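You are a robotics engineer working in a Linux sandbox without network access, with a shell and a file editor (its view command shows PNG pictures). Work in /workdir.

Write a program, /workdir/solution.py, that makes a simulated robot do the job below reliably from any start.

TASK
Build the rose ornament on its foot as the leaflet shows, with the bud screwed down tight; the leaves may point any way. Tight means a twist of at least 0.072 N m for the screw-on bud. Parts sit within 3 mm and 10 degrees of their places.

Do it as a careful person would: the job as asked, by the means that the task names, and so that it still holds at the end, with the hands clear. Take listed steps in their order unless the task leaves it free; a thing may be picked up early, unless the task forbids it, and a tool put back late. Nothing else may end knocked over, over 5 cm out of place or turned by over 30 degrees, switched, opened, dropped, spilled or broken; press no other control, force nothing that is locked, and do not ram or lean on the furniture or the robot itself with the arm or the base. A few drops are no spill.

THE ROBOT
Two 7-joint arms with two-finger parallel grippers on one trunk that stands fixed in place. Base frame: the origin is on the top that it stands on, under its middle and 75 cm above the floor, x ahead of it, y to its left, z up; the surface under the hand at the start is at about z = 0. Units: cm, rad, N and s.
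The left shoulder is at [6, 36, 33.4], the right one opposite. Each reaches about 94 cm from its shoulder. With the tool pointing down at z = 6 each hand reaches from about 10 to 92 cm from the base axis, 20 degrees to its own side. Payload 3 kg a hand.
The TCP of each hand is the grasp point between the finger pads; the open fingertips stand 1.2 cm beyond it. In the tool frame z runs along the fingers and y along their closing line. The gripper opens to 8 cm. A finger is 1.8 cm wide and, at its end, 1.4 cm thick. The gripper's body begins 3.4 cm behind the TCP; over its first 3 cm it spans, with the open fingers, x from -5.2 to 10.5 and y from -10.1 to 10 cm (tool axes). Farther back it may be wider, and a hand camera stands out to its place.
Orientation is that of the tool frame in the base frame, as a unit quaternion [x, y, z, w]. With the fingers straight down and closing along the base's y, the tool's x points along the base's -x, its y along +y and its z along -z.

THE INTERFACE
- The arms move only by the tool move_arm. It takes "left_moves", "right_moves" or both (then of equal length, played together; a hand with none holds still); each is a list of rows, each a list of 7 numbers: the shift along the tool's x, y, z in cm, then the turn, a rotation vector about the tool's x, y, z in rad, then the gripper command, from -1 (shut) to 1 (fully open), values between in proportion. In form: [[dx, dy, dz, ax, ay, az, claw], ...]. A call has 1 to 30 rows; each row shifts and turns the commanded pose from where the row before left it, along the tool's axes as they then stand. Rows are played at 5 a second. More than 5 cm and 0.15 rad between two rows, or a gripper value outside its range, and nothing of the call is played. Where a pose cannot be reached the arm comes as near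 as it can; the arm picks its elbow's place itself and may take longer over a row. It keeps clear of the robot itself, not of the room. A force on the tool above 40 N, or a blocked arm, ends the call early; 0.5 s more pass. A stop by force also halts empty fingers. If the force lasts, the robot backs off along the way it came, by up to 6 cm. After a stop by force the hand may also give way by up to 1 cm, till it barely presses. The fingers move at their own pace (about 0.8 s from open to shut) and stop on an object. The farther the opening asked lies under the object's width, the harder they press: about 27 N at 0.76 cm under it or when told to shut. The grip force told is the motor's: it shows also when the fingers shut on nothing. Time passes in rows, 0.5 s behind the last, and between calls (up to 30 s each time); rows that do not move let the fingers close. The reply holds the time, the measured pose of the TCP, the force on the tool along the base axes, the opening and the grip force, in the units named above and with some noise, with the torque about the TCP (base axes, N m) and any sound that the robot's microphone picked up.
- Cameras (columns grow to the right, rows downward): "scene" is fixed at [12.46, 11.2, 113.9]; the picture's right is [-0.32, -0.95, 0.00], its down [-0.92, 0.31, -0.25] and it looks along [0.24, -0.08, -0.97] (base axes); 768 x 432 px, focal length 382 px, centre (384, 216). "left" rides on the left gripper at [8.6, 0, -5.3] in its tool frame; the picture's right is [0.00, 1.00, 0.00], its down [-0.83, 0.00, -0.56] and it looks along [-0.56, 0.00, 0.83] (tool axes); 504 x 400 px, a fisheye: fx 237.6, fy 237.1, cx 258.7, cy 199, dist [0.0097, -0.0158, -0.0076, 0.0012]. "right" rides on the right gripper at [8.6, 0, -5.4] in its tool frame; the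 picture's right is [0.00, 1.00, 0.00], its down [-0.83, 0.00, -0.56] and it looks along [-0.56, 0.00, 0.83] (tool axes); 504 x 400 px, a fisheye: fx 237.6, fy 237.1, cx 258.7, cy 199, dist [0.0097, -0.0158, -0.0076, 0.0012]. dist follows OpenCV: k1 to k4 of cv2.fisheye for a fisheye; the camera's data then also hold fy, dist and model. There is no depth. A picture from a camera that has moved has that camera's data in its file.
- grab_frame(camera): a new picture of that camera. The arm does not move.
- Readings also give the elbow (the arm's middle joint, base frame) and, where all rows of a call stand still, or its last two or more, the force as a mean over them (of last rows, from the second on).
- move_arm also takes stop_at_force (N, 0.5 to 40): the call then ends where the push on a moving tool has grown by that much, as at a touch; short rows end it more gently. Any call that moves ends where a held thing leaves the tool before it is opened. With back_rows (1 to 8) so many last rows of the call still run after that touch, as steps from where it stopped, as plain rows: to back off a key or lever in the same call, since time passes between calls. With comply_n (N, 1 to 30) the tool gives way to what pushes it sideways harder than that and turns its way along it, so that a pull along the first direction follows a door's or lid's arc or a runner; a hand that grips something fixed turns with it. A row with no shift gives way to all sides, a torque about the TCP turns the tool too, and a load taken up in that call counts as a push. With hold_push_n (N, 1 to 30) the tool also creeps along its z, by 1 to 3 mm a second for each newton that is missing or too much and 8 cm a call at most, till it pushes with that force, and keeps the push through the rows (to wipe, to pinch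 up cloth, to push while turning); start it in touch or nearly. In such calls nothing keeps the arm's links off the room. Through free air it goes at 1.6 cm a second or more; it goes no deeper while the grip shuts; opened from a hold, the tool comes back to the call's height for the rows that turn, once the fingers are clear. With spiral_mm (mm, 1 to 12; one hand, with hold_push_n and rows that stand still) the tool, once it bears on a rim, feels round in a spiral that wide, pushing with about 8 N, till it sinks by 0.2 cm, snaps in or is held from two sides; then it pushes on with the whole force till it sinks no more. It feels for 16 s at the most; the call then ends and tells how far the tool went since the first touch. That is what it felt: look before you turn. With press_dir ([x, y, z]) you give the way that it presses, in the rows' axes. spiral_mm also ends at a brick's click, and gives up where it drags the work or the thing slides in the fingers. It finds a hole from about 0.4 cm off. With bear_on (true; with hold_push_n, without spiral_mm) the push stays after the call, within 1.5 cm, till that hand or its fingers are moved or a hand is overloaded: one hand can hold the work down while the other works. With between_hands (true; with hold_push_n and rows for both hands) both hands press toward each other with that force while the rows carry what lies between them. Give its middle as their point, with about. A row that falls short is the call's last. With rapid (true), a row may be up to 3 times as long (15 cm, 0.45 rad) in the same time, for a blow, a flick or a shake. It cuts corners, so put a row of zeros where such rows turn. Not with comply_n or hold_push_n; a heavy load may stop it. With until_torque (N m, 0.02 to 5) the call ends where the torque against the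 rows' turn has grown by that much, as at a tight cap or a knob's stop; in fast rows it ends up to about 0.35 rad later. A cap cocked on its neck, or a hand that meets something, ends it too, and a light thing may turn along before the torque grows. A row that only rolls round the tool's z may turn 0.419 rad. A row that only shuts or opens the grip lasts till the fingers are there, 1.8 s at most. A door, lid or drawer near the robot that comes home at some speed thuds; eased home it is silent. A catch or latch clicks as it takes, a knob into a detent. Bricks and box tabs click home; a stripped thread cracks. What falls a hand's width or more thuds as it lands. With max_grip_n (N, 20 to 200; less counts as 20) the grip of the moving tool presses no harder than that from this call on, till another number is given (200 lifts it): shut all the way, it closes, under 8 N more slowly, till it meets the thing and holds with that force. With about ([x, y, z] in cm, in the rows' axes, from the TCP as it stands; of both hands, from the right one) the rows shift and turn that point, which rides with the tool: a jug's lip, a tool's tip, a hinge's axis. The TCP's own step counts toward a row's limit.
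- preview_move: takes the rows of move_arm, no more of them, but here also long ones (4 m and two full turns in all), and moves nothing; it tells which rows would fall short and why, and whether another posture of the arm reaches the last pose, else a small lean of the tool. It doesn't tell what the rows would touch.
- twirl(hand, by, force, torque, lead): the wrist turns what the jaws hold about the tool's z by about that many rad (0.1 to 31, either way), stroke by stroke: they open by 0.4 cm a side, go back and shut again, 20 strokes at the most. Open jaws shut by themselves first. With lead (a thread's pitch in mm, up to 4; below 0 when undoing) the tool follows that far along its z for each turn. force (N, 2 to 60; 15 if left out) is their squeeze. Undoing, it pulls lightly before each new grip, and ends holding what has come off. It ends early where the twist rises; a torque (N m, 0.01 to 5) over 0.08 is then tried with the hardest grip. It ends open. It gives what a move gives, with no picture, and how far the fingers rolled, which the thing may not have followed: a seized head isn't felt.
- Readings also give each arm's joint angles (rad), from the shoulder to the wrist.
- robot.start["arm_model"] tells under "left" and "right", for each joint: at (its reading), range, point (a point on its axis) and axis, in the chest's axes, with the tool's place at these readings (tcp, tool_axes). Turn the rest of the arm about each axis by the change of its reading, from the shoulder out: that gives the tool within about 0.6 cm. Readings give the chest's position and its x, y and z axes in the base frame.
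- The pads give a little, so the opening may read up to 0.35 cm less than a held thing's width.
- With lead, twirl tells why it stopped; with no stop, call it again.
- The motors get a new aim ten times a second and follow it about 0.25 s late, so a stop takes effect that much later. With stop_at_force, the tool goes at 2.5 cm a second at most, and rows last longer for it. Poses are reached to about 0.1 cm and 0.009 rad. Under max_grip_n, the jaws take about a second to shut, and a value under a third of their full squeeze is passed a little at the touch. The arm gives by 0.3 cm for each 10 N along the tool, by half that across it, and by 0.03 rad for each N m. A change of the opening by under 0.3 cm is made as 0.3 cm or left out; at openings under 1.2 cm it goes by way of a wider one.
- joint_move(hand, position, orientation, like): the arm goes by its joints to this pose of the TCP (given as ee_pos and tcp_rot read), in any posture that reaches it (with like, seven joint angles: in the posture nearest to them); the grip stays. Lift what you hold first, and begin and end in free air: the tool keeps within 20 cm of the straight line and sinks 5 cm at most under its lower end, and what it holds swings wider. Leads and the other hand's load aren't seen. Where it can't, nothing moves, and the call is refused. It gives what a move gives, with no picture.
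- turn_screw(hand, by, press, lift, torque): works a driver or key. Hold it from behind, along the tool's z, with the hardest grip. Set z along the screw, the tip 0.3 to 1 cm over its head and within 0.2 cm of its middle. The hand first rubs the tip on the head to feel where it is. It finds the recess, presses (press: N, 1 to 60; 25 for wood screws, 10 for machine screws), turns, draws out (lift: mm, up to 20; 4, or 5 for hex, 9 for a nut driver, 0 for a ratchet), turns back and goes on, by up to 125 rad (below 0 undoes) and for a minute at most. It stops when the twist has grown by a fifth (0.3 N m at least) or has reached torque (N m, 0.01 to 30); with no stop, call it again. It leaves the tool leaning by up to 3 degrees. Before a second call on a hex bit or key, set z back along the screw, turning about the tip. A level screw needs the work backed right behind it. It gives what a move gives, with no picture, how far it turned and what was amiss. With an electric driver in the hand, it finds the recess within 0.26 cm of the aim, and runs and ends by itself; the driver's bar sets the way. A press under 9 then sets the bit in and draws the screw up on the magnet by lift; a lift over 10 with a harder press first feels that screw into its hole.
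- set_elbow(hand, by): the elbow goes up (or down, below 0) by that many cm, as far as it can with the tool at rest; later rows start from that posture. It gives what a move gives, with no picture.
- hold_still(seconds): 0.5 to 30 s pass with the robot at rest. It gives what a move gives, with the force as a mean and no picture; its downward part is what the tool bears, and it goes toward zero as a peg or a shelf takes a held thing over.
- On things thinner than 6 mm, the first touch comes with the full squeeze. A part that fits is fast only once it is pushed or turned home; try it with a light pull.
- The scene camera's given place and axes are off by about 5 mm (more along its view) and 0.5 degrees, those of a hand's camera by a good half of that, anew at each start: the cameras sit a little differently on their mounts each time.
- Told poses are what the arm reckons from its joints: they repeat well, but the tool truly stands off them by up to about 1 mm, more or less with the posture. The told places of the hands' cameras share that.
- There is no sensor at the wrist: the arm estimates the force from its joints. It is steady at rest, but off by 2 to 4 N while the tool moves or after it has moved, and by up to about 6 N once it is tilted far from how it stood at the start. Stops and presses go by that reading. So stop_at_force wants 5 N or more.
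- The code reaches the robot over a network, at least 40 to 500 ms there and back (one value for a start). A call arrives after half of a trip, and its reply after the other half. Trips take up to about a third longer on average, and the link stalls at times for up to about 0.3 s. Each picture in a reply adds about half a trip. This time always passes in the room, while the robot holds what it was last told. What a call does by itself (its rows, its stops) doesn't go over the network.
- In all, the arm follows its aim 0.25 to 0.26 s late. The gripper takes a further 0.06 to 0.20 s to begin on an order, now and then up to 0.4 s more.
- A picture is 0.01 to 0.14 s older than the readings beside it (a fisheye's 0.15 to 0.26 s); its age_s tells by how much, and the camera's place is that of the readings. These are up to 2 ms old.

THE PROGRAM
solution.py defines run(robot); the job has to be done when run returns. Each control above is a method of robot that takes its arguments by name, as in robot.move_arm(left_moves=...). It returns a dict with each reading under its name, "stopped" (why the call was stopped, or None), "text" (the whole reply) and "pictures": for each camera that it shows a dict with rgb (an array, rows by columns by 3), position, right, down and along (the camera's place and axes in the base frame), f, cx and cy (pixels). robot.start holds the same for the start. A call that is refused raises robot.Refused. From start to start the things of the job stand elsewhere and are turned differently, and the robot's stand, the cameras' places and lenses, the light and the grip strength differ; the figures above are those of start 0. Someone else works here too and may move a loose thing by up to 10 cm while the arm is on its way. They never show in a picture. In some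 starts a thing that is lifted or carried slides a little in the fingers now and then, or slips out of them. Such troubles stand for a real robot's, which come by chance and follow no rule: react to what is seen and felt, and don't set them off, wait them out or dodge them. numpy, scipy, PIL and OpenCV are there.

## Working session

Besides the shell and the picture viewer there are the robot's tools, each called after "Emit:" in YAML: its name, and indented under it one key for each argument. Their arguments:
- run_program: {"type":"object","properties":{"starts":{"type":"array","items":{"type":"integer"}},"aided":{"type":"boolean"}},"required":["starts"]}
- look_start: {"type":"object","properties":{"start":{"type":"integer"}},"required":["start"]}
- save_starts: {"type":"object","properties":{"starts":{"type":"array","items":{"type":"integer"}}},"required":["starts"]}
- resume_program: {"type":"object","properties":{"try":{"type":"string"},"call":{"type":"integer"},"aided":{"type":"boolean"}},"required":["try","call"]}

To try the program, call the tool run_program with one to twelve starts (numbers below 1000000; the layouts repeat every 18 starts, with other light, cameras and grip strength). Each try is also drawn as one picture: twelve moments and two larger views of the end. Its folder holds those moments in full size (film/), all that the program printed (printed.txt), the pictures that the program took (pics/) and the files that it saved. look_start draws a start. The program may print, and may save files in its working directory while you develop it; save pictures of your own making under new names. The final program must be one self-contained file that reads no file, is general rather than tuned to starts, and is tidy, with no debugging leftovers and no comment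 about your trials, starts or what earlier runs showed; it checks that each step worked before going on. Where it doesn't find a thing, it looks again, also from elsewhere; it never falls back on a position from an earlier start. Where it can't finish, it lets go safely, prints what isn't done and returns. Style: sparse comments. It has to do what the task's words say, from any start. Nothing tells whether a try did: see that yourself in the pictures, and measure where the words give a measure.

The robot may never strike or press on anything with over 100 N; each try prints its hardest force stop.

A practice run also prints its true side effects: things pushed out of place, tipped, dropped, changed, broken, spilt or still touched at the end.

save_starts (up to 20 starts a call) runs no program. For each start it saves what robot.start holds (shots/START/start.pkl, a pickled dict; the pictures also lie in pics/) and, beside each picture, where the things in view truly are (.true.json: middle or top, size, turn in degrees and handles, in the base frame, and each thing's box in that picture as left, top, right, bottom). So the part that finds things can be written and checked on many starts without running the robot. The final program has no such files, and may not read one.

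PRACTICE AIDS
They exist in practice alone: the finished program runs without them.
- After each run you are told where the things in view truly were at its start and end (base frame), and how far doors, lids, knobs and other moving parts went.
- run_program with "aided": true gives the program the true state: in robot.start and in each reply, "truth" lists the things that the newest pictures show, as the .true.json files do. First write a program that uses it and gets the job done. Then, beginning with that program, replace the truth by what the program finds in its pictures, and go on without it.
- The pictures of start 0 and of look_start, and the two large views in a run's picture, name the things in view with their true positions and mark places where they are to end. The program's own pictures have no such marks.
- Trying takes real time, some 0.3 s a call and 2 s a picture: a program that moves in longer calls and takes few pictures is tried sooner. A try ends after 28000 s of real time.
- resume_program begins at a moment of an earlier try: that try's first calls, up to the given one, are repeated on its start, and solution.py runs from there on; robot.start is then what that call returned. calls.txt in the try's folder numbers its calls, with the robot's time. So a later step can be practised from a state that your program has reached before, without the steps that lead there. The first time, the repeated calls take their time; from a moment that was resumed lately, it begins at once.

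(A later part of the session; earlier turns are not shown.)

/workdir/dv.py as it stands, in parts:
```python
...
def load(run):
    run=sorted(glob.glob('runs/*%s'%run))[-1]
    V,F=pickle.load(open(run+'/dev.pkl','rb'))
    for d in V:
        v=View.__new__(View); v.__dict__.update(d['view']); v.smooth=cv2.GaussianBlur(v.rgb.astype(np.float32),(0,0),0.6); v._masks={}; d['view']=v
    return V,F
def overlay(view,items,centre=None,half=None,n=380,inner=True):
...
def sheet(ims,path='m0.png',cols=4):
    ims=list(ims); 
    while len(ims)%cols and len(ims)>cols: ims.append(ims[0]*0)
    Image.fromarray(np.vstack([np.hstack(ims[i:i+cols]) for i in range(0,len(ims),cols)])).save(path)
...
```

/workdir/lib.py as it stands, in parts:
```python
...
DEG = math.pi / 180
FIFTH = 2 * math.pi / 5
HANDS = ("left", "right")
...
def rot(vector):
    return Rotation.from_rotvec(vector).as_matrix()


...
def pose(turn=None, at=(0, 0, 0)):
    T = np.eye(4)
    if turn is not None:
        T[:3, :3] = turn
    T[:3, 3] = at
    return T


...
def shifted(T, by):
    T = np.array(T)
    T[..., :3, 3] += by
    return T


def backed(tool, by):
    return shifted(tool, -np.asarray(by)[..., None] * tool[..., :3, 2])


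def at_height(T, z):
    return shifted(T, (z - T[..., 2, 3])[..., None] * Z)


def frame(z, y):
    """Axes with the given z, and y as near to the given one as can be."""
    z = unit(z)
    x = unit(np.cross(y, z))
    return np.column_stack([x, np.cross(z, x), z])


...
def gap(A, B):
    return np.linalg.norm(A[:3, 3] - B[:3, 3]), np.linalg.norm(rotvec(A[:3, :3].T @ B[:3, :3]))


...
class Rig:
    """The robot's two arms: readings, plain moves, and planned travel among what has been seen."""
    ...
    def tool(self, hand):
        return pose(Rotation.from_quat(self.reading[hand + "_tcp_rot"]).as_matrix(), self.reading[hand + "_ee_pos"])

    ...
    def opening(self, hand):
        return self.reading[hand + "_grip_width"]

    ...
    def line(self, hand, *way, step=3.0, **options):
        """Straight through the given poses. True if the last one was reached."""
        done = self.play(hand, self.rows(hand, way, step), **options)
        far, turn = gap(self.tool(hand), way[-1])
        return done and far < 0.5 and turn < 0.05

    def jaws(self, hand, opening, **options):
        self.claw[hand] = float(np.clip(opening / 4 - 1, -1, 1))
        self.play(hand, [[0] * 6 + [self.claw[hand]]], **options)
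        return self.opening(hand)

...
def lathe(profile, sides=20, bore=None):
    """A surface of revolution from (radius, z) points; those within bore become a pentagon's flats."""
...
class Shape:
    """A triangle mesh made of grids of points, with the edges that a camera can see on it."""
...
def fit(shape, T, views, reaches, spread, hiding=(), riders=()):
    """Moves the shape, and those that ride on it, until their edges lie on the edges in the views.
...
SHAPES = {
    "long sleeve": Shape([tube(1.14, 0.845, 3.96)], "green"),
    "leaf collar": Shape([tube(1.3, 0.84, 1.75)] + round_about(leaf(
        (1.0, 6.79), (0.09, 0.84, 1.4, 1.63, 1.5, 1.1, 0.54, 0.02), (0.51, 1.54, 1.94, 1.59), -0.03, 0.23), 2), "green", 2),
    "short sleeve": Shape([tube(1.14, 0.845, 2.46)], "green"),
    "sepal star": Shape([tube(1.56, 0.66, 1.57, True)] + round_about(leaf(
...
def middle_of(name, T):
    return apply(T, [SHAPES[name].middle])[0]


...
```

View /workdir/m0.png

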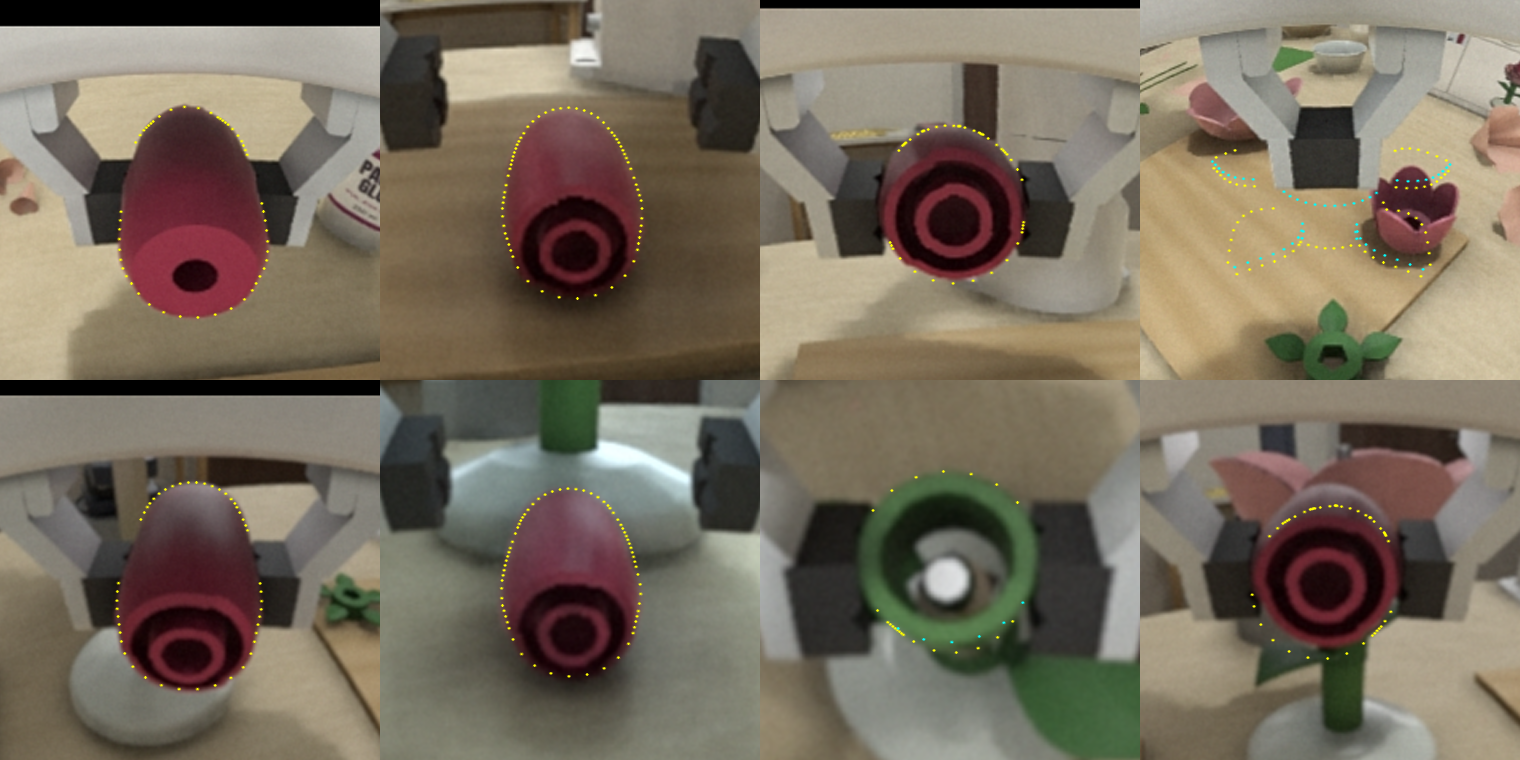

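```bash
cd /workdir && sed -n 100,140p runs/020_start36/log.txt | sed 's/move_arm play<line<feel<thread//; s/stopped in.*//' | cut -c1-130; cat src/e_shape.py
```

```text
thread ['right', 'sepal star']  t=448 call 268 cpu 33
  call 270  [21.56 -2.01 18.15] F[3.0, -1.0, 0.1] M[0.49, 0.22, -0.02] w2.86 
  call 271  [21.56 -1.99 18.14] F[1.8, 1.8, 1.7] M[0.14, 0.05, 0.06] w2.86 
   fit#66 in_hand<thread sepal star v[52] 0.80 moved 0.04/0.1 err [ 0.06 -0.04  0.05] tilt 0/1 dyaw -0
   fit#67 in_hand<thread sepal star v[52] 0.85 moved 0.13/0.5 err [ 0.15 -0.06 -0.01] tilt 1/1 dyaw -0
  call 276  [21.51 -1.97 18.27] F[2.3, 0.2, 1.7] M[0.29, 0.15, -0.02] w2.86 
  call 277  [21.48 -1.93 18.15] F[1.8, 2.3, 1.5] M[0.17, 0.13, -0.09] w2.86 
   fit#68 in_hand<thread sepal star v[53] 0.82 moved 0.02/0.1 err [0.02 0.06 0.06] tilt 0/0 dyaw 0
   fit#69 in_hand<thread sepal star v[53] 0.85 moved 0.11/0.3 err [0.1  0.03 0.01] tilt 0/0 dyaw 0
  call 282  [21.46 -2.   18.36] F[1.6, 3.6, 0.8] M[0.06, 0.27, 0.11] w2.86 
  call 283  [21.46 -1.95 18.18] F[2.3, 1.6, 1.8] M[0.24, 0.19, 0.12] w2.86 
   fit#70 in_hand<thread sepal star v[54] 0.82 moved 0.02/0.3 err [ 0.02 -0.01  0.05] tilt 0/0 dyaw 0
   fit#71 in_hand<thread sepal star v[54] 0.83 moved 0.12/0.3 err [ 0.09 -0.04 -0.01] tilt 0/0 dyaw -0
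  call 288  [21.51 -2.   18.25] F[2.4, 1.1, 0.7] M[0.26, 0.19, 0.06] w2.86 
  call 289  [21.51 -1.99 18.23] F[2.9, 1.8, 1.0] M[0.19, 0.26, -0.03] w2.86 
   fit#72 in_hand<thread sepal star v[55] 0.83 moved 0.04/0.3 err [ 0.07 -0.   -0.06] tilt 1/0 dyaw -0
   fit#73 in_hand<thread sepal star v[55] 0.85 moved 0.08/0.4 err [ 0.11 -0.01 -0.09] tilt 1/0 dyaw -0
  call 294  [21.49 -1.97 18.26] F[1.2, 0.5, 0.1] M[0.28, 0.07, 0.01] w2.86 
  call 295  [21.46 -1.94 18.26] F[4.2, 0.6, 1.3] M[0.21, 0.1, 0.03] w2.86 
   fit#74 in_hand<thread sepal star v[56] 0.85 moved 0.03/0.5 err [ 0.13 -0.1   0.03] tilt 1/1 dyaw -0
   fit#75 in_hand<thread sepal star v[56] 0.85 moved 0.07/0.7 err [ 0.17 -0.12  0.  ] tilt 1/1 dyaw -0
  call 300  [21.46 -2.07 18.36] F[1.7, 1.7, 1.1] M[0.3, 0.11, 0.15] w2.86 
  call 301  [21.45 -2.   18.31] F[2.5, 2.0, 3.3] M[0.26, 0.04, 0.06] w2.86 
   fit#76 in_hand<thread sepal star v[57] 0.87 moved 0.02/0.2 err [ 0.1   0.03 -0.01] tilt 0/0 dyaw -0
   fit#77 in_hand<thread sepal star v[57] 0.88 moved 0.06/0.1 err [ 0.14  0.03 -0.04] tilt 0/0 dyaw -0
  call 306  [21.46 -1.93 18.32] F[-0.9, 1.3, 4.2] M[0.16, 0.06, 0.1] w2.86 
  call 307  [21.46 -1.95 18.27] F[1.0, 1.7, 3.2] M[0.14, 0.13, 0.07] w2.86 
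   fit#78 in_hand<thread sepal star v[58] 0.83 moved 0.04/0.4 err [ 0.16 -0.04 -0.  ] tilt 1/0 dyaw -0
   fit#79 in_hand<thread sepal star v[58] 0.84 moved 0.07/0.5 err [ 0.19 -0.06 -0.03] tilt 1/0 dyaw -0
  call 312  [21.43 -2.04 18.35] F[2.0, 1.9, 3.6] M[0.13, 0.14, 0.12] w2.86 
   fit#80 in_hand<thread sepal star v[59] 0.87 moved 0.02/0.1 err [ 0.1   0.08 -0.01] tilt 0/0 dyaw 0
   fit#81 in_hand<thread sepal star v[59] 0.88 moved 0.04/0.2 err [ 0.08  0.08 -0.  ] tilt 0/0 dyaw -0
  call 317  [21.41 -1.88 18.28] F[3.1, -1.6, 2.1] M[0.3, 0.03, 0.13] w2.86 
  call 318  [21.41 -1.88 18.29] F[4.2, 0.1, 0.3] M[0.15, 0.06, 0.16] w2.86 
   fit#82 in_hand<thread sepal star v[60] 0.83 moved 0.03/0.0 err [ 0.15 -0.11  0.02] tilt 0/1 dyaw 0
   fit#83 in_hand<thread sepal star v[60] 0.84 moved 0.09/0.3 err [ 0.19 -0.15 -0.01] tilt 0/1 dyaw 0
  call 323  [21.45 -2.08 18.35] F[1.7, 0.4, 4.0] M[0.21, 0.17, 0.15] w2.86 
  call 324  [21.43 -2.08 18.33] F[2.2, 1.7, 2.5] M[0.2, 0.17, 0.1] w2.86 
   fit#84 in_hand<thread sepal star v[61] 0.86 moved 0.06/0.4 err [ 0.12  0.03 -0.05] tilt 0/1 dyaw -0
   fit#85 in_hand<thread sepal star v[61] 0.87 moved 0.07/0.5 err [ 0.09  0.02 -0.04] tilt 1/1 dyaw -0
  call 329  [21.47 -1.84 18.26] F[1.6, -2.2, 1.3] M[0.19, 0.1, 0.23] w2.86 


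KINDS = {"crimson": "pink"}


def lathe(profile, sides=20, bore=None):
    """A surface of revolution from (radius, z) points; those within bore become a pentagon's flats."""
    angle = np.linspace(0, 2 * math.pi, sides + 1)
    rings = []
    for r, z in profile:
        if bore is not None and r <= bore:
            side = np.floor(angle / FIFTH + 1e-9)
            share = (angle / FIFTH - side)[:, None]
            a, b = (np.column_stack([np.cos(k * FIFTH), np.sin(k * FIFTH)]) for k in (side, side + 1))
            ring = r / math.cos(FIFTH / 2) * (a + share * (b - a))
        else:
            ring = r * np.column_stack([np.cos(angle), np.sin(angle)])
        rings.append(np.column_stack([ring, np.full(sides + 1, z)]))
    return np.array(rings)


def tube(outer, inner, height, keyed=False):
    return lathe([(inner, 0), (outer, 0), (outer, height), (inner, height), (inner, 0)], 20, inner if keyed else None)


def leaf(reach, widths, heights, sag, thickness):
    """A leaf along x, as a flat tube round its midrib."""
    across = np.array([0, 0.6, 1, 1, 0.6, 0, -0.6, -1, -1, -0.6, 0])
    lower = np.array([0, 0, 0, 1, 1, 1, 1, 1, 0, 0, 0])
    x = np.linspace(*reach, len(widths))[:, None]
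    y = np.array(widths)[:, None] * across
    z = np.polyval(np.polyfit(np.linspace(*reach, len(heights)), heights, len(heights) - 1), x)
    return np.stack(np.broadcast_arrays(x, y, z - sag * y * y - thickness * lower), -1)[:, ::-1]


def wall(curve, t):
    """Points (radius, z) and outward normals on a cup's wall, a cubic Bezier curve."""
    c, t = np.reshape(curve, (4, 2)), np.asarray(t, float)[..., None]
    point = (1 - t) ** 3 * c[0] + 3 * t * (1 - t) ** 2 * c[1] + 3 * t * t * (1 - t) * c[2] + t ** 3 * c[3]
    along = unit((1 - t) ** 2 * (c[1] - c[0]) + 2 * t * (1 - t) * (c[2] - c[1]) + t * t * (c[3] - c[2]))
    return point, along[..., ::-1] * [1, -1]


def petal(curve, outline, cupping, spiral, thickness):
    """A petal along x: up its outer face and down its inner one."""
    v = np.array([-1, -0.88, -0.66, -0.35, 0, 0.35, 0.66, 0.88, 1])
    top = np.array([*outline[::-1], 1, *outline])
    t = np.array([0, 0.25, 0.45, 0.65, 0.83, 1, 1, 0.83, 0.65, 0.45, 0.25, 0])[:, None] * top
    point, normal = wall(curve, t)
    point = point + normal * (thickness * np.repeat([0.5, -0.5], 6))[:, None, None]
    radius = point[..., 0] + t * (spiral * v - cupping * v * v)
    angle = v * (FIFTH / 2 + 0.02)
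    return np.stack([radius * np.cos(angle), radius * np.sin(angle), point[..., 1]], -1)


def round_about(patch, count, start=0.0):
    return [patch @ rot((start + 2 * math.pi * k / count) * Z).T for k in range(count)]


class Shape:
    """A triangle mesh made of grids of points, with the edges that a camera can see on it."""

    def __init__(self, patches, colour, fold=0):
        self.patches, self.colour, self.fold = patches, colour, fold
        points, faces = [], []
        for patch in patches:
            flat = patch.reshape(-1, 3)
            same = np.array([min(near) for near in cKDTree(flat).query_ball_point(flat, 1e-6)])
            index = (same + sum(map(len, points))).reshape(patch.shape[:2])
            a, b, c, d = index[:-1, :-1], index[:-1, 1:], index[1:, 1:], index[1:, :-1]
            faces += [np.stack(corners, -1).reshape(-1, 3) for corners in ((a, b, c), (a, c, d))]
            points.append(flat)
        self.points, faces = np.concatenate(points), np.concatenate(faces)
        corner = self.points[faces]
        normals = np.cross(corner[:, 1] - corner[:, 0], corner[:, 2] - corner[:, 0])
        area = np.linalg.norm(normals, axis=1) / 2
        self.faces, self.normals, area = faces[area > 1e-7], unit(normals[area > 1e-7]), area[area > 1e-7]
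        sides = {}
        for i, face in enumerate(self.faces.tolist()):
            for k in range(3):
                sides.setdefault(tuple(sorted((face[k], face[k - 1]))), []).append(i)
        ends = np.array([edge for edge, both in sides.items() if len(both) == 2])
        pairs = np.array([both for both in sides.values() if len(both) == 2])
        bend = np.einsum("ij,ij->i", self.normals[pairs[:, 0]], self.normals[pairs[:, 1]])
        ends, pairs, bend = (a[bend < 0.99999] for a in (ends, pairs, bend))
        length = np.linalg.norm(self.points[ends[:, 0]] - self.points[ends[:, 1]], axis=1)
        cuts = np.maximum(1, np.round(length / 0.3)).astype(int)
        which = np.repeat(np.arange(len(ends)), cuts)
        self.ends, self.pairs, self.sharp = ends[which], pairs[which], bend[which] < 0.2
        self.share = np.concatenate([(np.arange(n) + 0.5) / n for n in cuts])[:, None]
        self.length = (length / cuts)[which]
        self.marks = self.marks_on(self.points)
        self.telling = (np.hypot(*self.marks[:, :2].T) > 0.9) | (colour is None)
        self.along = unit(self.points[self.ends[:, 1]] - self.points[self.ends[:, 0]])
        self.middle = np.array([0, 0, (self.points[:, 2].min() + self.points[:, 2].max()) / 2])
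        self.radius = np.linalg.norm(self.points - self.middle, axis=1).max()
        rng = np.random.default_rng(0)
        picked = rng.choice(len(area), int(40 * area.sum()), p=area / area.sum())
        cloud = np.einsum("nk,nkj->nj", rng.dirichlet([1, 1, 1], len(picked)), self.points[self.faces[picked]])
        cloud = np.concatenate([self.marks[self.sharp], cloud])
        self.cloud = cloud[np.sort(np.unique(np.round(cloud / 0.3), axis=0, return_index=True)[1])]

    def marks_on(self, points):
        return points[self.ends[:, 0]] * (1 - self.share) + points[self.ends[:, 1]] * self.share

    def meets(self, T, eye, rays):
        toward = apply(T, [self.middle])[0] - eye
        return bool((np.linalg.norm(np.cross(rays, toward), axis=1) < self.radius).any())

    def depth(self, eye, rays):
        """How far each ray from the eye goes till it meets the shape."""
        corner = self.points[self.faces] - eye
        height = np.einsum("ij,ij->i", corner[:, 0], self.normals)
        front = height < 0
        corner, rays = corner[front].astype(np.float32), rays.astype(np.float32)
        hit = np.ones((len(rays), len(corner)), bool)
        for k in range(3):
            hit &= rays @ np.cross(corner[:, k], corner[:, k - 1] - corner[:, k]).T >= 0
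        ray, face = np.nonzero(hit)
        out = np.full(len(rays), np.inf)
        slope = np.einsum("ij,ij->i", rays[ray], self.normals[front][face])
        np.minimum.at(out, ray, height[front][face] / np.minimum(slope, -1e-9))
        return out

    def edges(self, view, T, inner, hiding=()):
        """The marks on visible edges: their pixels and normals, which are on the outline, which of those stand
        against another colour, and their weights."""
        eye = apply(inv(T), [view.eye])[0]
        facing = np.einsum("nkj,nj->nk", self.normals[self.pairs], eye - self.marks) > 0
        rim = facing[:, 0] != facing[:, 1]
        index = np.flatnonzero(rim | (self.sharp & facing[:, 0]) if inner else rim)
        points = apply(T, self.marks[index])
        seen = view.sees(points) & self.telling[index]
        index, points = index[seen], points[seen]
        pixels = view.project(points)
        tangent = (view.project(points + 0.01 * self.along[index] @ T[:3, :3].T) - pixels) / 0.01
        normal = unit(tangent[:, ::-1] * [1, -1])
        faces = self.faces[self.pairs[index, facing[index, 1].astype(int)]]
        toward = view.project(apply(T, self.points[faces].mean(1))) - pixels
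        normal *= -np.sign(np.einsum("ij,ij->i", normal, toward))[:, None]
        rays = view.rays(pixels + 0.6 * normal)
        far = np.linalg.norm(points - view.eye, axis=1)
        behind = self.depth(eye, rays @ T[:3, :3]) - far
        outline = np.isinf(behind)
        keep = outline | (behind > np.where(rim[index], 0.4, -0.15)) if inner else outline.copy()
        contrast = outline.copy()
        for shape, U in hiding:
            if not shape.meets(U, view.eye, rays):
                continue
            beyond = shape.depth(apply(inv(U), [view.eye])[0], rays @ U[:3, :3]) - far
            keep &= beyond > -0.15
            contrast &= np.isinf(beyond) | (KINDS.get(shape.colour, shape.colour) != KINDS.get(self.colour, self.colour))
        weight = np.minimum(1, np.linalg.norm(tangent, axis=1) * self.length[index] / 4)
        keep &= (weight > 0.03) & (contrast | inner)
        return index[keep], pixels[keep], normal[keep], outline[keep], contrast[keep], weight[keep]
```

```bash
cd /workdir && cat x_base.py; sed -n 262,272p runs/020_start36/calls.txt | cut -c1-150; python3 - <<'EOF'
from dv import *
V,F=load('020_start36')
T=F[4][2]
ims=[overlay(V[i]['view'],[],T[:3,3]+16.2*Z,1.8) for i in (8,9,10)]+[overlay(V[8]['view'],[(SHAPES['stem'],T)],T[:3,3]+16.2*Z,1.8)]
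sheet(ims)
EOF
```

```text
import pickle, sys
TRUE = {'ornament foot':'foot','long stem sleeve':'long sleeve','leaf collar':'leaf collar','short stem sleeve':'short sleeve','sepal star':'sepal star','large petal cup':'large cup','medium petal cup':'medium cup','small petal cup':'small cup','screw-on bud':'bud'}
DOWN = np.diag([-1., 1, -1])
np.set_printoptions(precision=2, suppress=True, linewidth=200)
class Exp:
    def __init__(s, robot):
        sys.stdout = open('log.txt', 'w', buffering=1)
        class Shim:
            start = robot.start if len(robot.start['pictures']) > 2 else pickle.load(open('/workdir/shots/0/start.pkl', 'rb'))
        s.robot, s.rig, s.S, s.t = robot, Rig(Shim), [], {}
        s.rig.robot = robot
        s.rig.reading = robot.hold_still(seconds=0.5)
        s.rig.claw = {h: float(np.clip(s.rig.opening(h) / 4 - 1, -1, 1)) for h in HANDS}
        import sys as _s; _s.path.insert(0, '/workdir')
        from truth import truth
        s.note(truth(0).values())
        s.note(robot.start.get('truth'))
        m = {'left': np.array([-0.122, -0.133, -0.912, -0.0029, 0.0081, -0.004]), 'right': np.array([0.028, 0.043, 0.299, -0.001, 0, -0.002])}
        s.rig.mount = {h: pose(rot(m[h][3:]), m[h][:3]) for h in HANDS}
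        col = lambda x, y, r, h: [[x + a, y + b, z] for a in np.arange(-r, r + .1) for b in np.arange(-r, r + .1) for z in np.arange(0, h + .1) if a * a + b * b <= r * r]
        s.rig.obstacles = cKDTree(col(48, -34.5, 3, 18) + col(25, -57, 12, 10) + col(51, -61, 9, 28) + col(21.7, -1.9, 1, 18) + [[57 + z * 0.73, y, z] for y in range(-3, 40) for z in range(27)])
    def note(s, truth):
        for t in truth or []:
            if t['name'] in TRUE:
                s.t[TRUE[t['name']]] = t
    def snap(s, hand, tag):
        s.rig.reading = s.robot.hold_still(seconds=0.5)
        r = s.robot.grab_frame(camera=hand)
        v = s.rig._view(hand, r)
        s.S.append(dict(tag=tag, hand=hand, pic=dict(r['pictures'][hand]), tool=v.tool, opening=v.opening, q=s.rig.joints(hand), truth=r.get('truth')))
        s.note(r.get('truth'))
        pickle.dump(s.S, open('store.pkl', 'wb'))
        return v
    def true_pose(s, name):
        t = s.t[name]; sh = SHAPES[name]
        R = rot((t['yaw'] + 18 * (sh.fold == 5)) * DEG * Z)
        c = np.array(t['centre'], float) + rot(t['yaw'] * DEG * Z) @ Y * {'sepal star': 0.38}.get(name, 0)
        return pose(R, [c[0], c[1], t['foot_top_z'][0]])
    def say(s, tag, hand, name=None):
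        r = s.rig.reading
        t = s.t.get(name, {})
        print(' ', tag, np.array(r[hand + '_ee_pos']), 'F', r[hand + '_wrist_force'], 'M', r[hand + '_moment'], 'w', r[hand + '_grip_width'], r[hand + '_gripper_force'], r['stopped'], [t.get(k) for k in ('centre', 'yaw', 'tilt', 'foot_top_z')], 't', r['clock'], r.get('sound'))
    def best(s, hand, sets):
        arm = s.rig.arms[hand]
        sets = np.array(sets)
        q, ok = arm.postures(sets[:, 0])
        passed, good = s.rig.follow(hand, q, [sets[:, i] for i in range(1, sets.shape[1]) for _ in range(2)])
        cost = np.where(ok & good, arm.strain(q) + arm.strain(passed[:, -1]), np.inf)
        cost += 100 * (np.minimum(s.rig.clearance(hand, q) - 0.5, s.rig.clearance(hand, passed[:, -1], True)) < 0.5)
        return q, cost
def pinch(name, t=0.99, lean=None):
    p, n = wall(WALLS[name], 0.88)
    a = {'large cup': 31, 'medium cup': 22, 'small cup': 12}[name] * DEG
    z = np.array([-math.sin(a), 0, -math.cos(a)])
    ph = FIFTH / 2 * (name == 'medium cup')
    return [pose(rot((ph + k * FIFTH) * Z)) @ pose(frame(z, sgn * X), np.array([p[0], 0, p[1]]) - 0.7 * z) for k in range(5) for sgn in (1, -1)]
262 441.6 s move_arm
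263 442.8 s hold_still
264 442.9 s grab_frame
265 445.3 s joint_move
266 446.5 s hold_still
267 446.7 s grab_frame
268 448.5 s move_arm
269 449.7 s move_arm
270 452.7 s move_arm
271 454.0 s move_arm
272 454.9 s move_arm
```

View /workdir/m0.png

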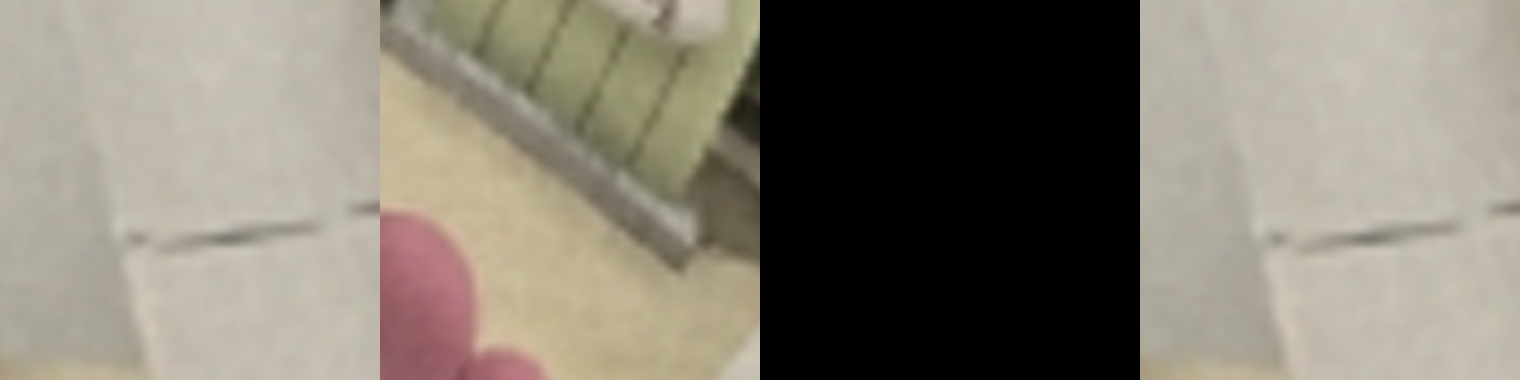

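```bash
cd /workdir && python3 - <<'EOF'
from dv import *
V,F=load('020_start36')
T=[f for f in F if 'measure_foot' in f[0]][1][2]
ims=[overlay(V[i]['view'],[],T[:3,3]+16.2*Z,1.8) for i in (8,9,10)]+[overlay(V[8]['view'],[(SHAPES['stem'],T)],T[:3,3]+16.2*Z,1.8)]
sheet(ims)
EOF
cat > x_res.py <<'EOF'

import pickle, sys
np.set_printoptions(precision=2, suppress=True, linewidth=200)
def resumed(robot, s=0):
    sys.stdout = open('log.txt', 'w', buffering=1)
    class Shim: start = pickle.load(open('/workdir/shots/%d/start.pkl' % s, 'rb'))
    rig = Rig(Shim); rig.robot = robot
    rig.reading = robot.hold_still(seconds=0.5)
    rig.claw = {h: -1.0 if rig.reading[h + '_gripper_force'] > 5 else float(np.clip(rig.opening(h) / 4 - 1, -1, 1)) for h in HANDS}
    return rig
def tr(robot, hand, *names):
    t = {t['name']: t for t in robot.grab_frame(camera=hand).get('truth') or []}
    return [(t[n]['centre'], t[n]['yaw'], t[n]['tilt']) if n in t else None for n in names]
EOF
cat > x_tol.py <<'EOF'
def run(robot):
    rig = resumed(robot); h = 'right'
    T0 = rig.tool(h); print(T0[:3, 3], tr(robot, h, 'ornament foot', 'sepal star'))
    def probe(dx, dy, tw=0, force=6):
        T = shifted(T0, [dx, dy, 0]) @ pose(rot(-tw * DEG * Z))
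        rig.line(h, at_height(T, 19.4), step=0.5)
        rig.line(h, at_height(T, 17.4), step=0.25, stop_at_force=force)
        z = rig.tool(h)[2, 3]
        rig.line(h, at_height(rig.tool(h), 19.4), step=0.5)
        return z
    for dy in np.arange(-0.2, 0.31, 0.1):
        print('dy %.1f' % dy, np.array([probe(dx, dy) for dx in np.arange(-0.2, 0.31, 0.1)]), tr(robot, h, 'ornament foot', 'sepal star'))
EOF
cat lib.py x_res.py x_tol.py > solution.py
```

```text
(no output)
```

View /workdir/m0.png

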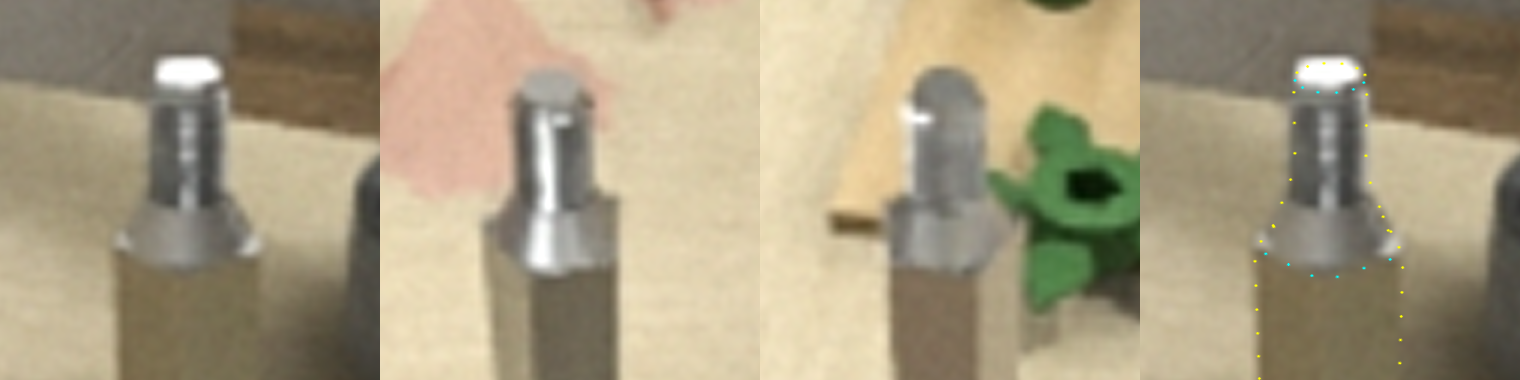

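Emit:
resume_program:
  try: "020_start36"
  call: 268
  aided: true

```text
start 36: the program ran to its end; ended at 602 s after 116 calls; force stops 1, the hardest at 40 N; side effects: rose calyx is still touched; picture: runs/021_start36/film.png
truly, at the start (base frame, cm): ornament foot middle [21.7, -1.9, 8.7], turned 71.0 degrees; leaf collar middle [35.8, -14.5, 1.9], turned 8.0 degrees; short stem sleeve middle [31.1, -22.7, 2.2], turned -177.0 degrees; sepal star middle [22.1, 13.6, 1.7], turned -12.0 degrees; large petal cup middle [35.8, 38.7, 3.2], turned -127.0 degrees; medium petal cup middle [35.7, -36.6, 3.1], turned -112.0 degrees; small petal cup middle [33.4, 17.1, 2.9], turned -123.0 degrees; screw-on bud middle [21.5, -15.1, 2.5], turned 1.0 degrees; glue nozzle middle [48.0, -34.5, 16.9], turned to 120.0 degrees (shut 0.0, open 120.0); glue bottle collar middle [48.0, -34.5, 15.0], turned -128.0 degrees; glue bottle middle [48.0, -34.5, 7.8], turned -128.0 degrees; bird house ornament middle [50.9, -60.7, 13.8], turned -144.0 degrees; leaflet middle [66.8, 18.0, 13.3], turned -90.0 degrees; oval sign middle [50.0, -59.5, 9.1], turned -144.0 degrees; thirty second key middle [20.7, -55.9, 9.9], slid to -0.0 (shut 0.0, open 0.2); orange middle [64.7, -52.6, 10.6], turned -41.0 degrees
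truly, at the end (base frame, cm): ornament foot middle [21.7, -2.0, 8.7], turned 69.0 degrees; long stem sleeve middle [21.7, -2.1, 4.8], turned -130.0 degrees; leaf collar middle [21.7, -2.0, 7.8], turned 13.0 degrees; short stem sleeve middle [21.7, -2.1, 9.9], turned -23.0 degrees; sepal star middle [21.5, -1.9, 17.7], turned -75.0 degrees; large petal cup middle [35.8, 38.7, 3.2], turned -127.0 degrees; medium petal cup middle [35.7, -36.6, 3.1], turned -112.0 degrees; small petal cup middle [33.4, 17.1, 2.9], turned -123.0 degrees; screw-on bud middle [45.1, -24.1, 1.6], turned -7.0 degrees; narrow three-petal cone middle [42.9, 1.4, 2.7], its own corners [[40.3, 4.3, 0.2], [41.7, -2.4, 0.2], [45.4, -1.4, 0.2], [46.0, 4.1, 0.1]], 67% lying open; wide three-petal cone middle [43.2, 9.7, 1.8], its own corners [[39.7, 13.0, 1.6], [40.5, 5.7, 0.9], [42.3, 5.7, 3.0], [45.8, 10.3, 0.3]], 49% lying open; parts board middle [26.8, -27.7, 0.5], turned -93.0 degrees; wide two-petal cone middle [49.6, -3.6, 1.1], its own corners [[46.6, -2.8, 2.3], [48.6, -6.3, 0.1], [49.7, -7.0, 1.5], [51.4, -2.1, 0.4]], 47% lying open; parts board middle [26.1, 28.6, 0.5], turned -90.0 degrees; one-petal cone middle [54.1, -10.0, 0.6], its own corners [[52.4, -8.9, 1.3], [52.3, -11.1, 1.1], [55.7, -10.3, 0.2], [55.7, -9.9, 0.2]], 84% lying open; paper bud middle [52.0, -16.9, 0.4], its own corners [[50.4, -15.8, 0.5], [50.2, -17.2, 0.5], [53.5, -17.5, 0.2], [53.6, -17.1, 0.2]], 100% lying open
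truly, parts that move: glue nozzle turns from 0 (shut) to 120 (open) degrees: 120 at the start, 120 to 120 on the way, 120 at the end; thirty second key slides from 0 (shut) to 2 (open) mm: -0 at the start, -0 to -0 on the way, -0 at the end; sixty second key slides from 0 (shut) to 2 (open) mm: -0 at the start, -0 to -0 on the way, -0 at the end
```

```bash
cd /workdir; cat runs/021_start36/log.txt
```

```text
[21.45 -2.09 21.51] [([21.6, -1.9, 8.7], 71.0, 0), ([21.2, -2.2, 19.7], -75.0, 0)]
dy -0.2 [18.63 18.63 18.62 18.52 18.48 18.61] [([21.7, -1.9, 8.7], 70.0, 0), ([21.4, -2.3, 17.6], -75.0, 1)]
dy -0.1 [18.63 18.42 18.52 18.14 18.14 17.56] [([21.7, -1.9, 8.7], 70.0, 0), ([21.4, -2.4, 17.5], -75.0, 1)]
dy 0.0 [18.29 18.35 17.45 17.84 17.44 18.45] [([21.7, -2.0, 8.7], 69.0, 0), ([21.4, -2.2, 17.7], -75.0, 0)]
dy 0.1 [18.56 18.39 17.47 17.47 17.47 18.14] [([21.7, -2.0, 8.7], 69.0, 0), ([21.4, -2.1, 17.7], -75.0, 0)]
dy 0.2 [18.59 18.49 18.21 18.26 18.08 18.24] [([21.7, -2.0, 8.7], 69.0, 0), ([21.4, -1.9, 17.7], -75.0, 0)]
dy 0.3 [18.58 18.57 18.41 18.09 18.37 18.23] [([21.7, -2.0, 8.7], 69.0, 0), ([21.5, -1.9, 17.7], -75.0, 0)]
```

```bash
cd /workdir && sed -n 193,203p runs/020_start36/calls.txt | tr '\n' ';'; cat > x_wedge.py <<'EOF'
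def run(robot):
    rig = resumed(robot); h = 'right'
    print(rig.tool(h)[:3, 3])
    def sepal():
        c, yaw, tilt = tr(robot, h, 'sepal star')[0]
        c = np.array(c) + rot(yaw * DEG * Z) @ Y * 0.38
        return pose(rot((yaw + 18) * DEG * Z), [c[0], c[1], 0.9])
    rig.jaws(h, 8)
    for dx, dy, tw in ((0, 0, 0), (0.2, 0, 0), (0, 0.2, 4), (-0.2, -0.2, -5), (0.35, 0, 0)):
        S = sepal()
        cands = [S @ pose(rot((FIFTH / 2 + k * FIFTH + tw * DEG) * Z)) @ pose(frame(-Z, s * X), [0.6 + dy, dx, 1.6]) for k in range(5) for s in (1, -1)]
        T = min(cands, key=lambda T: gap(T, rig.tool(h))[1])
        rig.line(h, backed(T, 3)); rig.line(h, T, step=0.3, stop_at_force=6)
        r = rig.reading; print('down', rig.tool(h)[:3, 3] - T[:3, 3], r['stopped'], r[h + '_wrist_force'])
        w = rig.jaws(h, 0, max_grip_n=20); r = rig.reading
        print('  shut', w, r['stopped'], r[h + '_wrist_force'], r[h + '_gripper_force'], tr(robot, h, 'sepal star'))
        rig.line(h, backed(T, 10), step=2)
        print('  up', rig.opening(h), rig.reading['stopped'], tr(robot, h, 'sepal star'))
        rig.line(h, backed(T, 10) @ pose(rot(0.4 * X)), backed(T, 10) @ pose(rot(-0.4 * Y)), backed(T, 10), step=4)
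        print('  shaken', rig.opening(h), rig.reading['stopped'], tr(robot, h, 'sepal star'))
        rig.line(h, backed(T, 1)); rig.line(h, backed(T, -0.3), step=0.3, stop_at_force=6)
        print('  set', rig.tool(h)[:3, 3] - T[:3, 3], rig.opening(h), rig.reading[h + '_wrist_force'])
        rig.jaws(h, 8); rig.line(h, backed(T, 6))
EOF
cat lib.py x_res.py x_wedge.py > solution.py
```

```text
193 331.6 s grab_frame;194 333.9 s joint_move;195 335.1 s move_arm;196 339.2 s move_arm;197 340.3 s hold_still;198 340.5 s grab_frame;199 341.4 s move_arm;200 344.6 s move_arm;201 345.5 s move_arm;202 346.8 s move_arm;203 348.3 s move_arm;
```

Emit:
resume_program:
  try: "020_start36"
  call: 198
  aided: true

```text
start 36: the program ran to its end; ended at 446 s after 67 calls; force stops 0; side effects: none; picture: runs/022_start36/film.png
truly, at the start (base frame, cm): ornament foot middle [21.7, -1.9, 8.7], turned 71.0 degrees; leaf collar middle [35.8, -14.5, 1.9], turned 8.0 degrees; short stem sleeve middle [31.1, -22.7, 2.2], turned -177.0 degrees; sepal star middle [22.1, 13.6, 1.7], turned -12.0 degrees; large petal cup middle [35.8, 38.7, 3.2], turned -127.0 degrees; medium petal cup middle [35.7, -36.6, 3.1], turned -112.0 degrees; small petal cup middle [33.4, 17.1, 2.9], turned -123.0 degrees; screw-on bud middle [21.5, -15.1, 2.5], turned 1.0 degrees; glue nozzle middle [48.0, -34.5, 16.9], turned to 120.0 degrees (shut 0.0, open 120.0); glue bottle collar middle [48.0, -34.5, 15.0], turned -128.0 degrees; glue bottle middle [48.0, -34.5, 7.8], turned -128.0 degrees; bird house ornament middle [50.9, -60.7, 13.8], turned -144.0 degrees; leaflet middle [66.8, 18.0, 13.3], turned -90.0 degrees; oval sign middle [50.0, -59.5, 9.1], turned -144.0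 degrees; thirty second key middle [20.7, -55.9, 9.9], slid to -0.0 (shut 0.0, open 0.2); orange middle [64.7, -52.6, 10.6], turned -41.0 degrees
truly, at the end (base frame, cm): ornament foot middle [21.6, -1.9, 8.7], turned 71.0 degrees; long stem sleeve middle [21.6, -2.0, 4.8], turned -129.0 degrees; leaf collar middle [21.6, -1.9, 7.8], turned 15.0 degrees; short stem sleeve middle [21.6, -1.9, 9.9], turned -21.0 degrees; sepal star middle [20.2, 14.8, 1.7], turned -33.0 degrees; large petal cup middle [35.8, 38.7, 3.2], turned -127.0 degrees; medium petal cup middle [35.7, -36.6, 3.1], turned -112.0 degrees; small petal cup middle [33.4, 17.1, 2.9], turned -123.0 degrees; parts board middle [26.1, 28.6, 0.5], turned -90.0 degrees; wide three-petal cone middle [43.2, 9.7, 1.8], its own corners [[39.7, 13.0, 1.6], [40.5, 5.7, 0.9], [42.3, 5.7, 3.0], [45.8, 10.3, 0.3]], 49% lying open; narrow three-petal cone middle [42.9, 1.4, 2.7], its own corners [[40.3, 4.3, 0.2], [41.7, -2.4, 0.2], [45.4, -1.4, 0.2], [46.0, 4.1, 0.1]], 67% lying open; flattened three-petal cone middle [50.9, 18.6, 1.2], its own corners [[50.1, 20.8, 0.1], [47.4, 15.8, 0.0], [56.0, 14.2, 0.5], [50.5, 20.8, 0.3]], 62% lying open; wide two-petal cone middle [49.6, -3.6, 1.1], its own corners [[46.6, -2.8, 2.3], [48.6, -6.3, 0.1], [49.7, -7.0, 1.5], [51.4, -2.1, 0.4]], 47% lying open; paper calyx middle [23.8, 50.1, 1.7], its own corners [[21.7, 52.2, 0.0], [21.2, 48.7, 0.0], [24.4, 47.2, 0.0], [25.2, 52.8, 0.0]], 100% lying open; one-petal cone middle [54.1, -10.0, 0.6], its own corners [[52.4, -8.9, 1.3], [52.3, -11.1, 1.1], [55.7, -10.3, 0.2], [55.7, -9.9, 0.2]], 84% lying open; narrow two-petal cone middle [57.2, -6.8, 0.7], its own corners [[54.7, -7.4, 1.5], [54.6, -7.5, 0.9], [57.1, -9.5, 1.1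], [58.5, -5.5, 0.4]], 100% lying open
truly, parts that move: glue nozzle turns from 0 (shut) to 120 (open) degrees: 120 at the start, 120 to 120 on the way, 120 at the end; thirty second key slides from 0 (shut) to 2 (open) mm: -0 at the start, -0 to -0 on the way, -0 at the end; sixty second key slides from 0 (shut) to 2 (open) mm: -0 at the start, -0 to -0 on the way, -0 at the end
```

```bash
cd /workdir && cut -c1-200 runs/022_start36/log.txt; ls runs/022_start36/pics | head -50 | tr '\n' ' '
```

```text
[22.09 13.77  6.66]
down [0.03 0.06 0.07] None [1.1, -0.6, 3.2]
  shut 6.43 None [1.8, -1.7, 0.8] 18.2 [([22.0, 13.7, 1.7], -13.0, 1)]
  up 6.43 None [([21.9, 13.7, 11.6], -13.0, 1)]
  shaken 6.43 None [([21.9, 13.6, 11.6], -13.0, 0)]
  set [ 0.02 -0.02  0.07] 6.43 [1.5, -2.2, 1.6]
down [0.03 0.02 0.09] None [0.8, -1.2, 3.6]
  shut 6.43 None [0.9, -1.1, 3.8] 17.7 [([21.7, 13.9, 1.7], -17.0, 0)]
  up 6.43 None [([21.6, 13.8, 11.6], -18.0, 0)]
  shaken 6.43 None [([21.6, 13.9, 11.6], -17.0, 0)]
  set [-0.03  0.02  0.1 ] 6.43 [0.4, -1.5, 2.8]
down [0.04 0.07 0.01] None [2.3, -1.7, 1.6]
  shut 6.43 None [2.5, -1.9, 1.8] 19.3 [([21.4, 13.8, 1.7], -22.0, 0)]
  up 6.43 None [([21.3, 13.6, 11.7], -22.0, 0)]
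  shaken 6.43 None [([21.3, 13.7, 11.7], -21.0, 0)]
  set [-0.13  0.07  0.02] 6.43 [2.5, -0.8, 3.4]
down [-0.07 -0.06 -0.03] None [2.8, -2.5, 2.1]
  shut 6.36 None [1.7, -3.2, 1.7] 19.5 [([20.7, 13.9, 1.7], -29.0, 0)]
  up 6.36 None [([20.7, 13.8, 11.7], -29.0, 0)]
  shaken 6.36 None [([20.8, 13.9, 11.8], -29.0, 1)]
  set [ 0.08  0.17 -0.03] 6.36 [0.8, -3.1, 3.6]
down [-0.05  0.07 -0.06] None [0.9, -2.1, 1.8]
  shut 6.43 None [1.4, -1.9, 2.4] 19.0 [([20.6, 14.9, 1.7], -27.0, 0)]
  up 6.39 None [([20.7, 14.8, 11.8], -28.0, 0)]
  shaken 6.39 None [([20.6, 14.9, 11.8], -27.0, 1)]
  set [-0.03  0.01 -0.03] 6.39 [0.8, -0.9, 2.6]
233_right.json 233_right.png 236_right.json 236_right.png 241_right.json 241_right.png 243_right.json 243_right.png 245_right.json 245_right.png 250_right.json 250_right.png 255_right.json 255_right.png 257_right.json 257_right.png 259_right.json 259_right.png 264_right.json 264_right.png 269_right.json 269_right.png 271_right.json 271_right.png 273_right.json 273_right.png 278_right.json 278_right.png 282_right.json 282_right.png 285_right.json 285_right.png 287_right.json 287_right.png 292_right.json 292_right.png 296_right.json 296_right.png 298_right.json 298_right.png 301_right.json 301_right.png 
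```

```bash
cd /workdir && cat > t3.py <<'EOF'
from dv import *
import lib
prof=[(0, 1), (0.35, 1), (0.35, 0), (1.19, 0), (1.45, 0.5), (1.53, 1.2), (1.59, 2.2), (1.62, 3.4),(1.6, 4.6), (1.29, 6), (1.1,6),(1.1,5),(0.72,5),(0.72, 6.28), (0.5, 6.28),(0.5,5),(0,5)]
sh=Shape([lathe(prof)],'crimson')
sh.telling[:]=True
sh.sharp=np.einsum('ij,ij->i',sh.normals[sh.pairs[:,0]],sh.normals[sh.pairs[:,1]])<0.5
ims=[]
for run,ids in (('020_start36',(160,209,218,175)),('020_start52',(8,68,167,101))):
    V,F=load(run)
    for i in ids:
        who,name,T,vs,sc=F[i]; v=V[vs[0]]['view']
        U,s=fit(sh,T,[v],(8,5,3,2,2),(0.3,.3,.3,.05,.05,.05)); print(i,sc,s)
        ims.append(overlay(v,[(sh,U)],middle_of('bud',U),3.2))
sheet(ims)
EOF
python3 t3.py
```

```text
160 0.5696330770254153 0.5854252067883288
209 0.5290309104180835 0.5102182245250702
218 0.2379274371559698 0.2764100798709614
175 0.5757818972441316 0.5842864086843076
8 0.3975802131338389 0.38384790531508967
68 0.5039800999646681 0.5647237609009447
167 0.28489166376898195 0.21638264192965972
101 0.4269712835658185 0.46477509236551234
```

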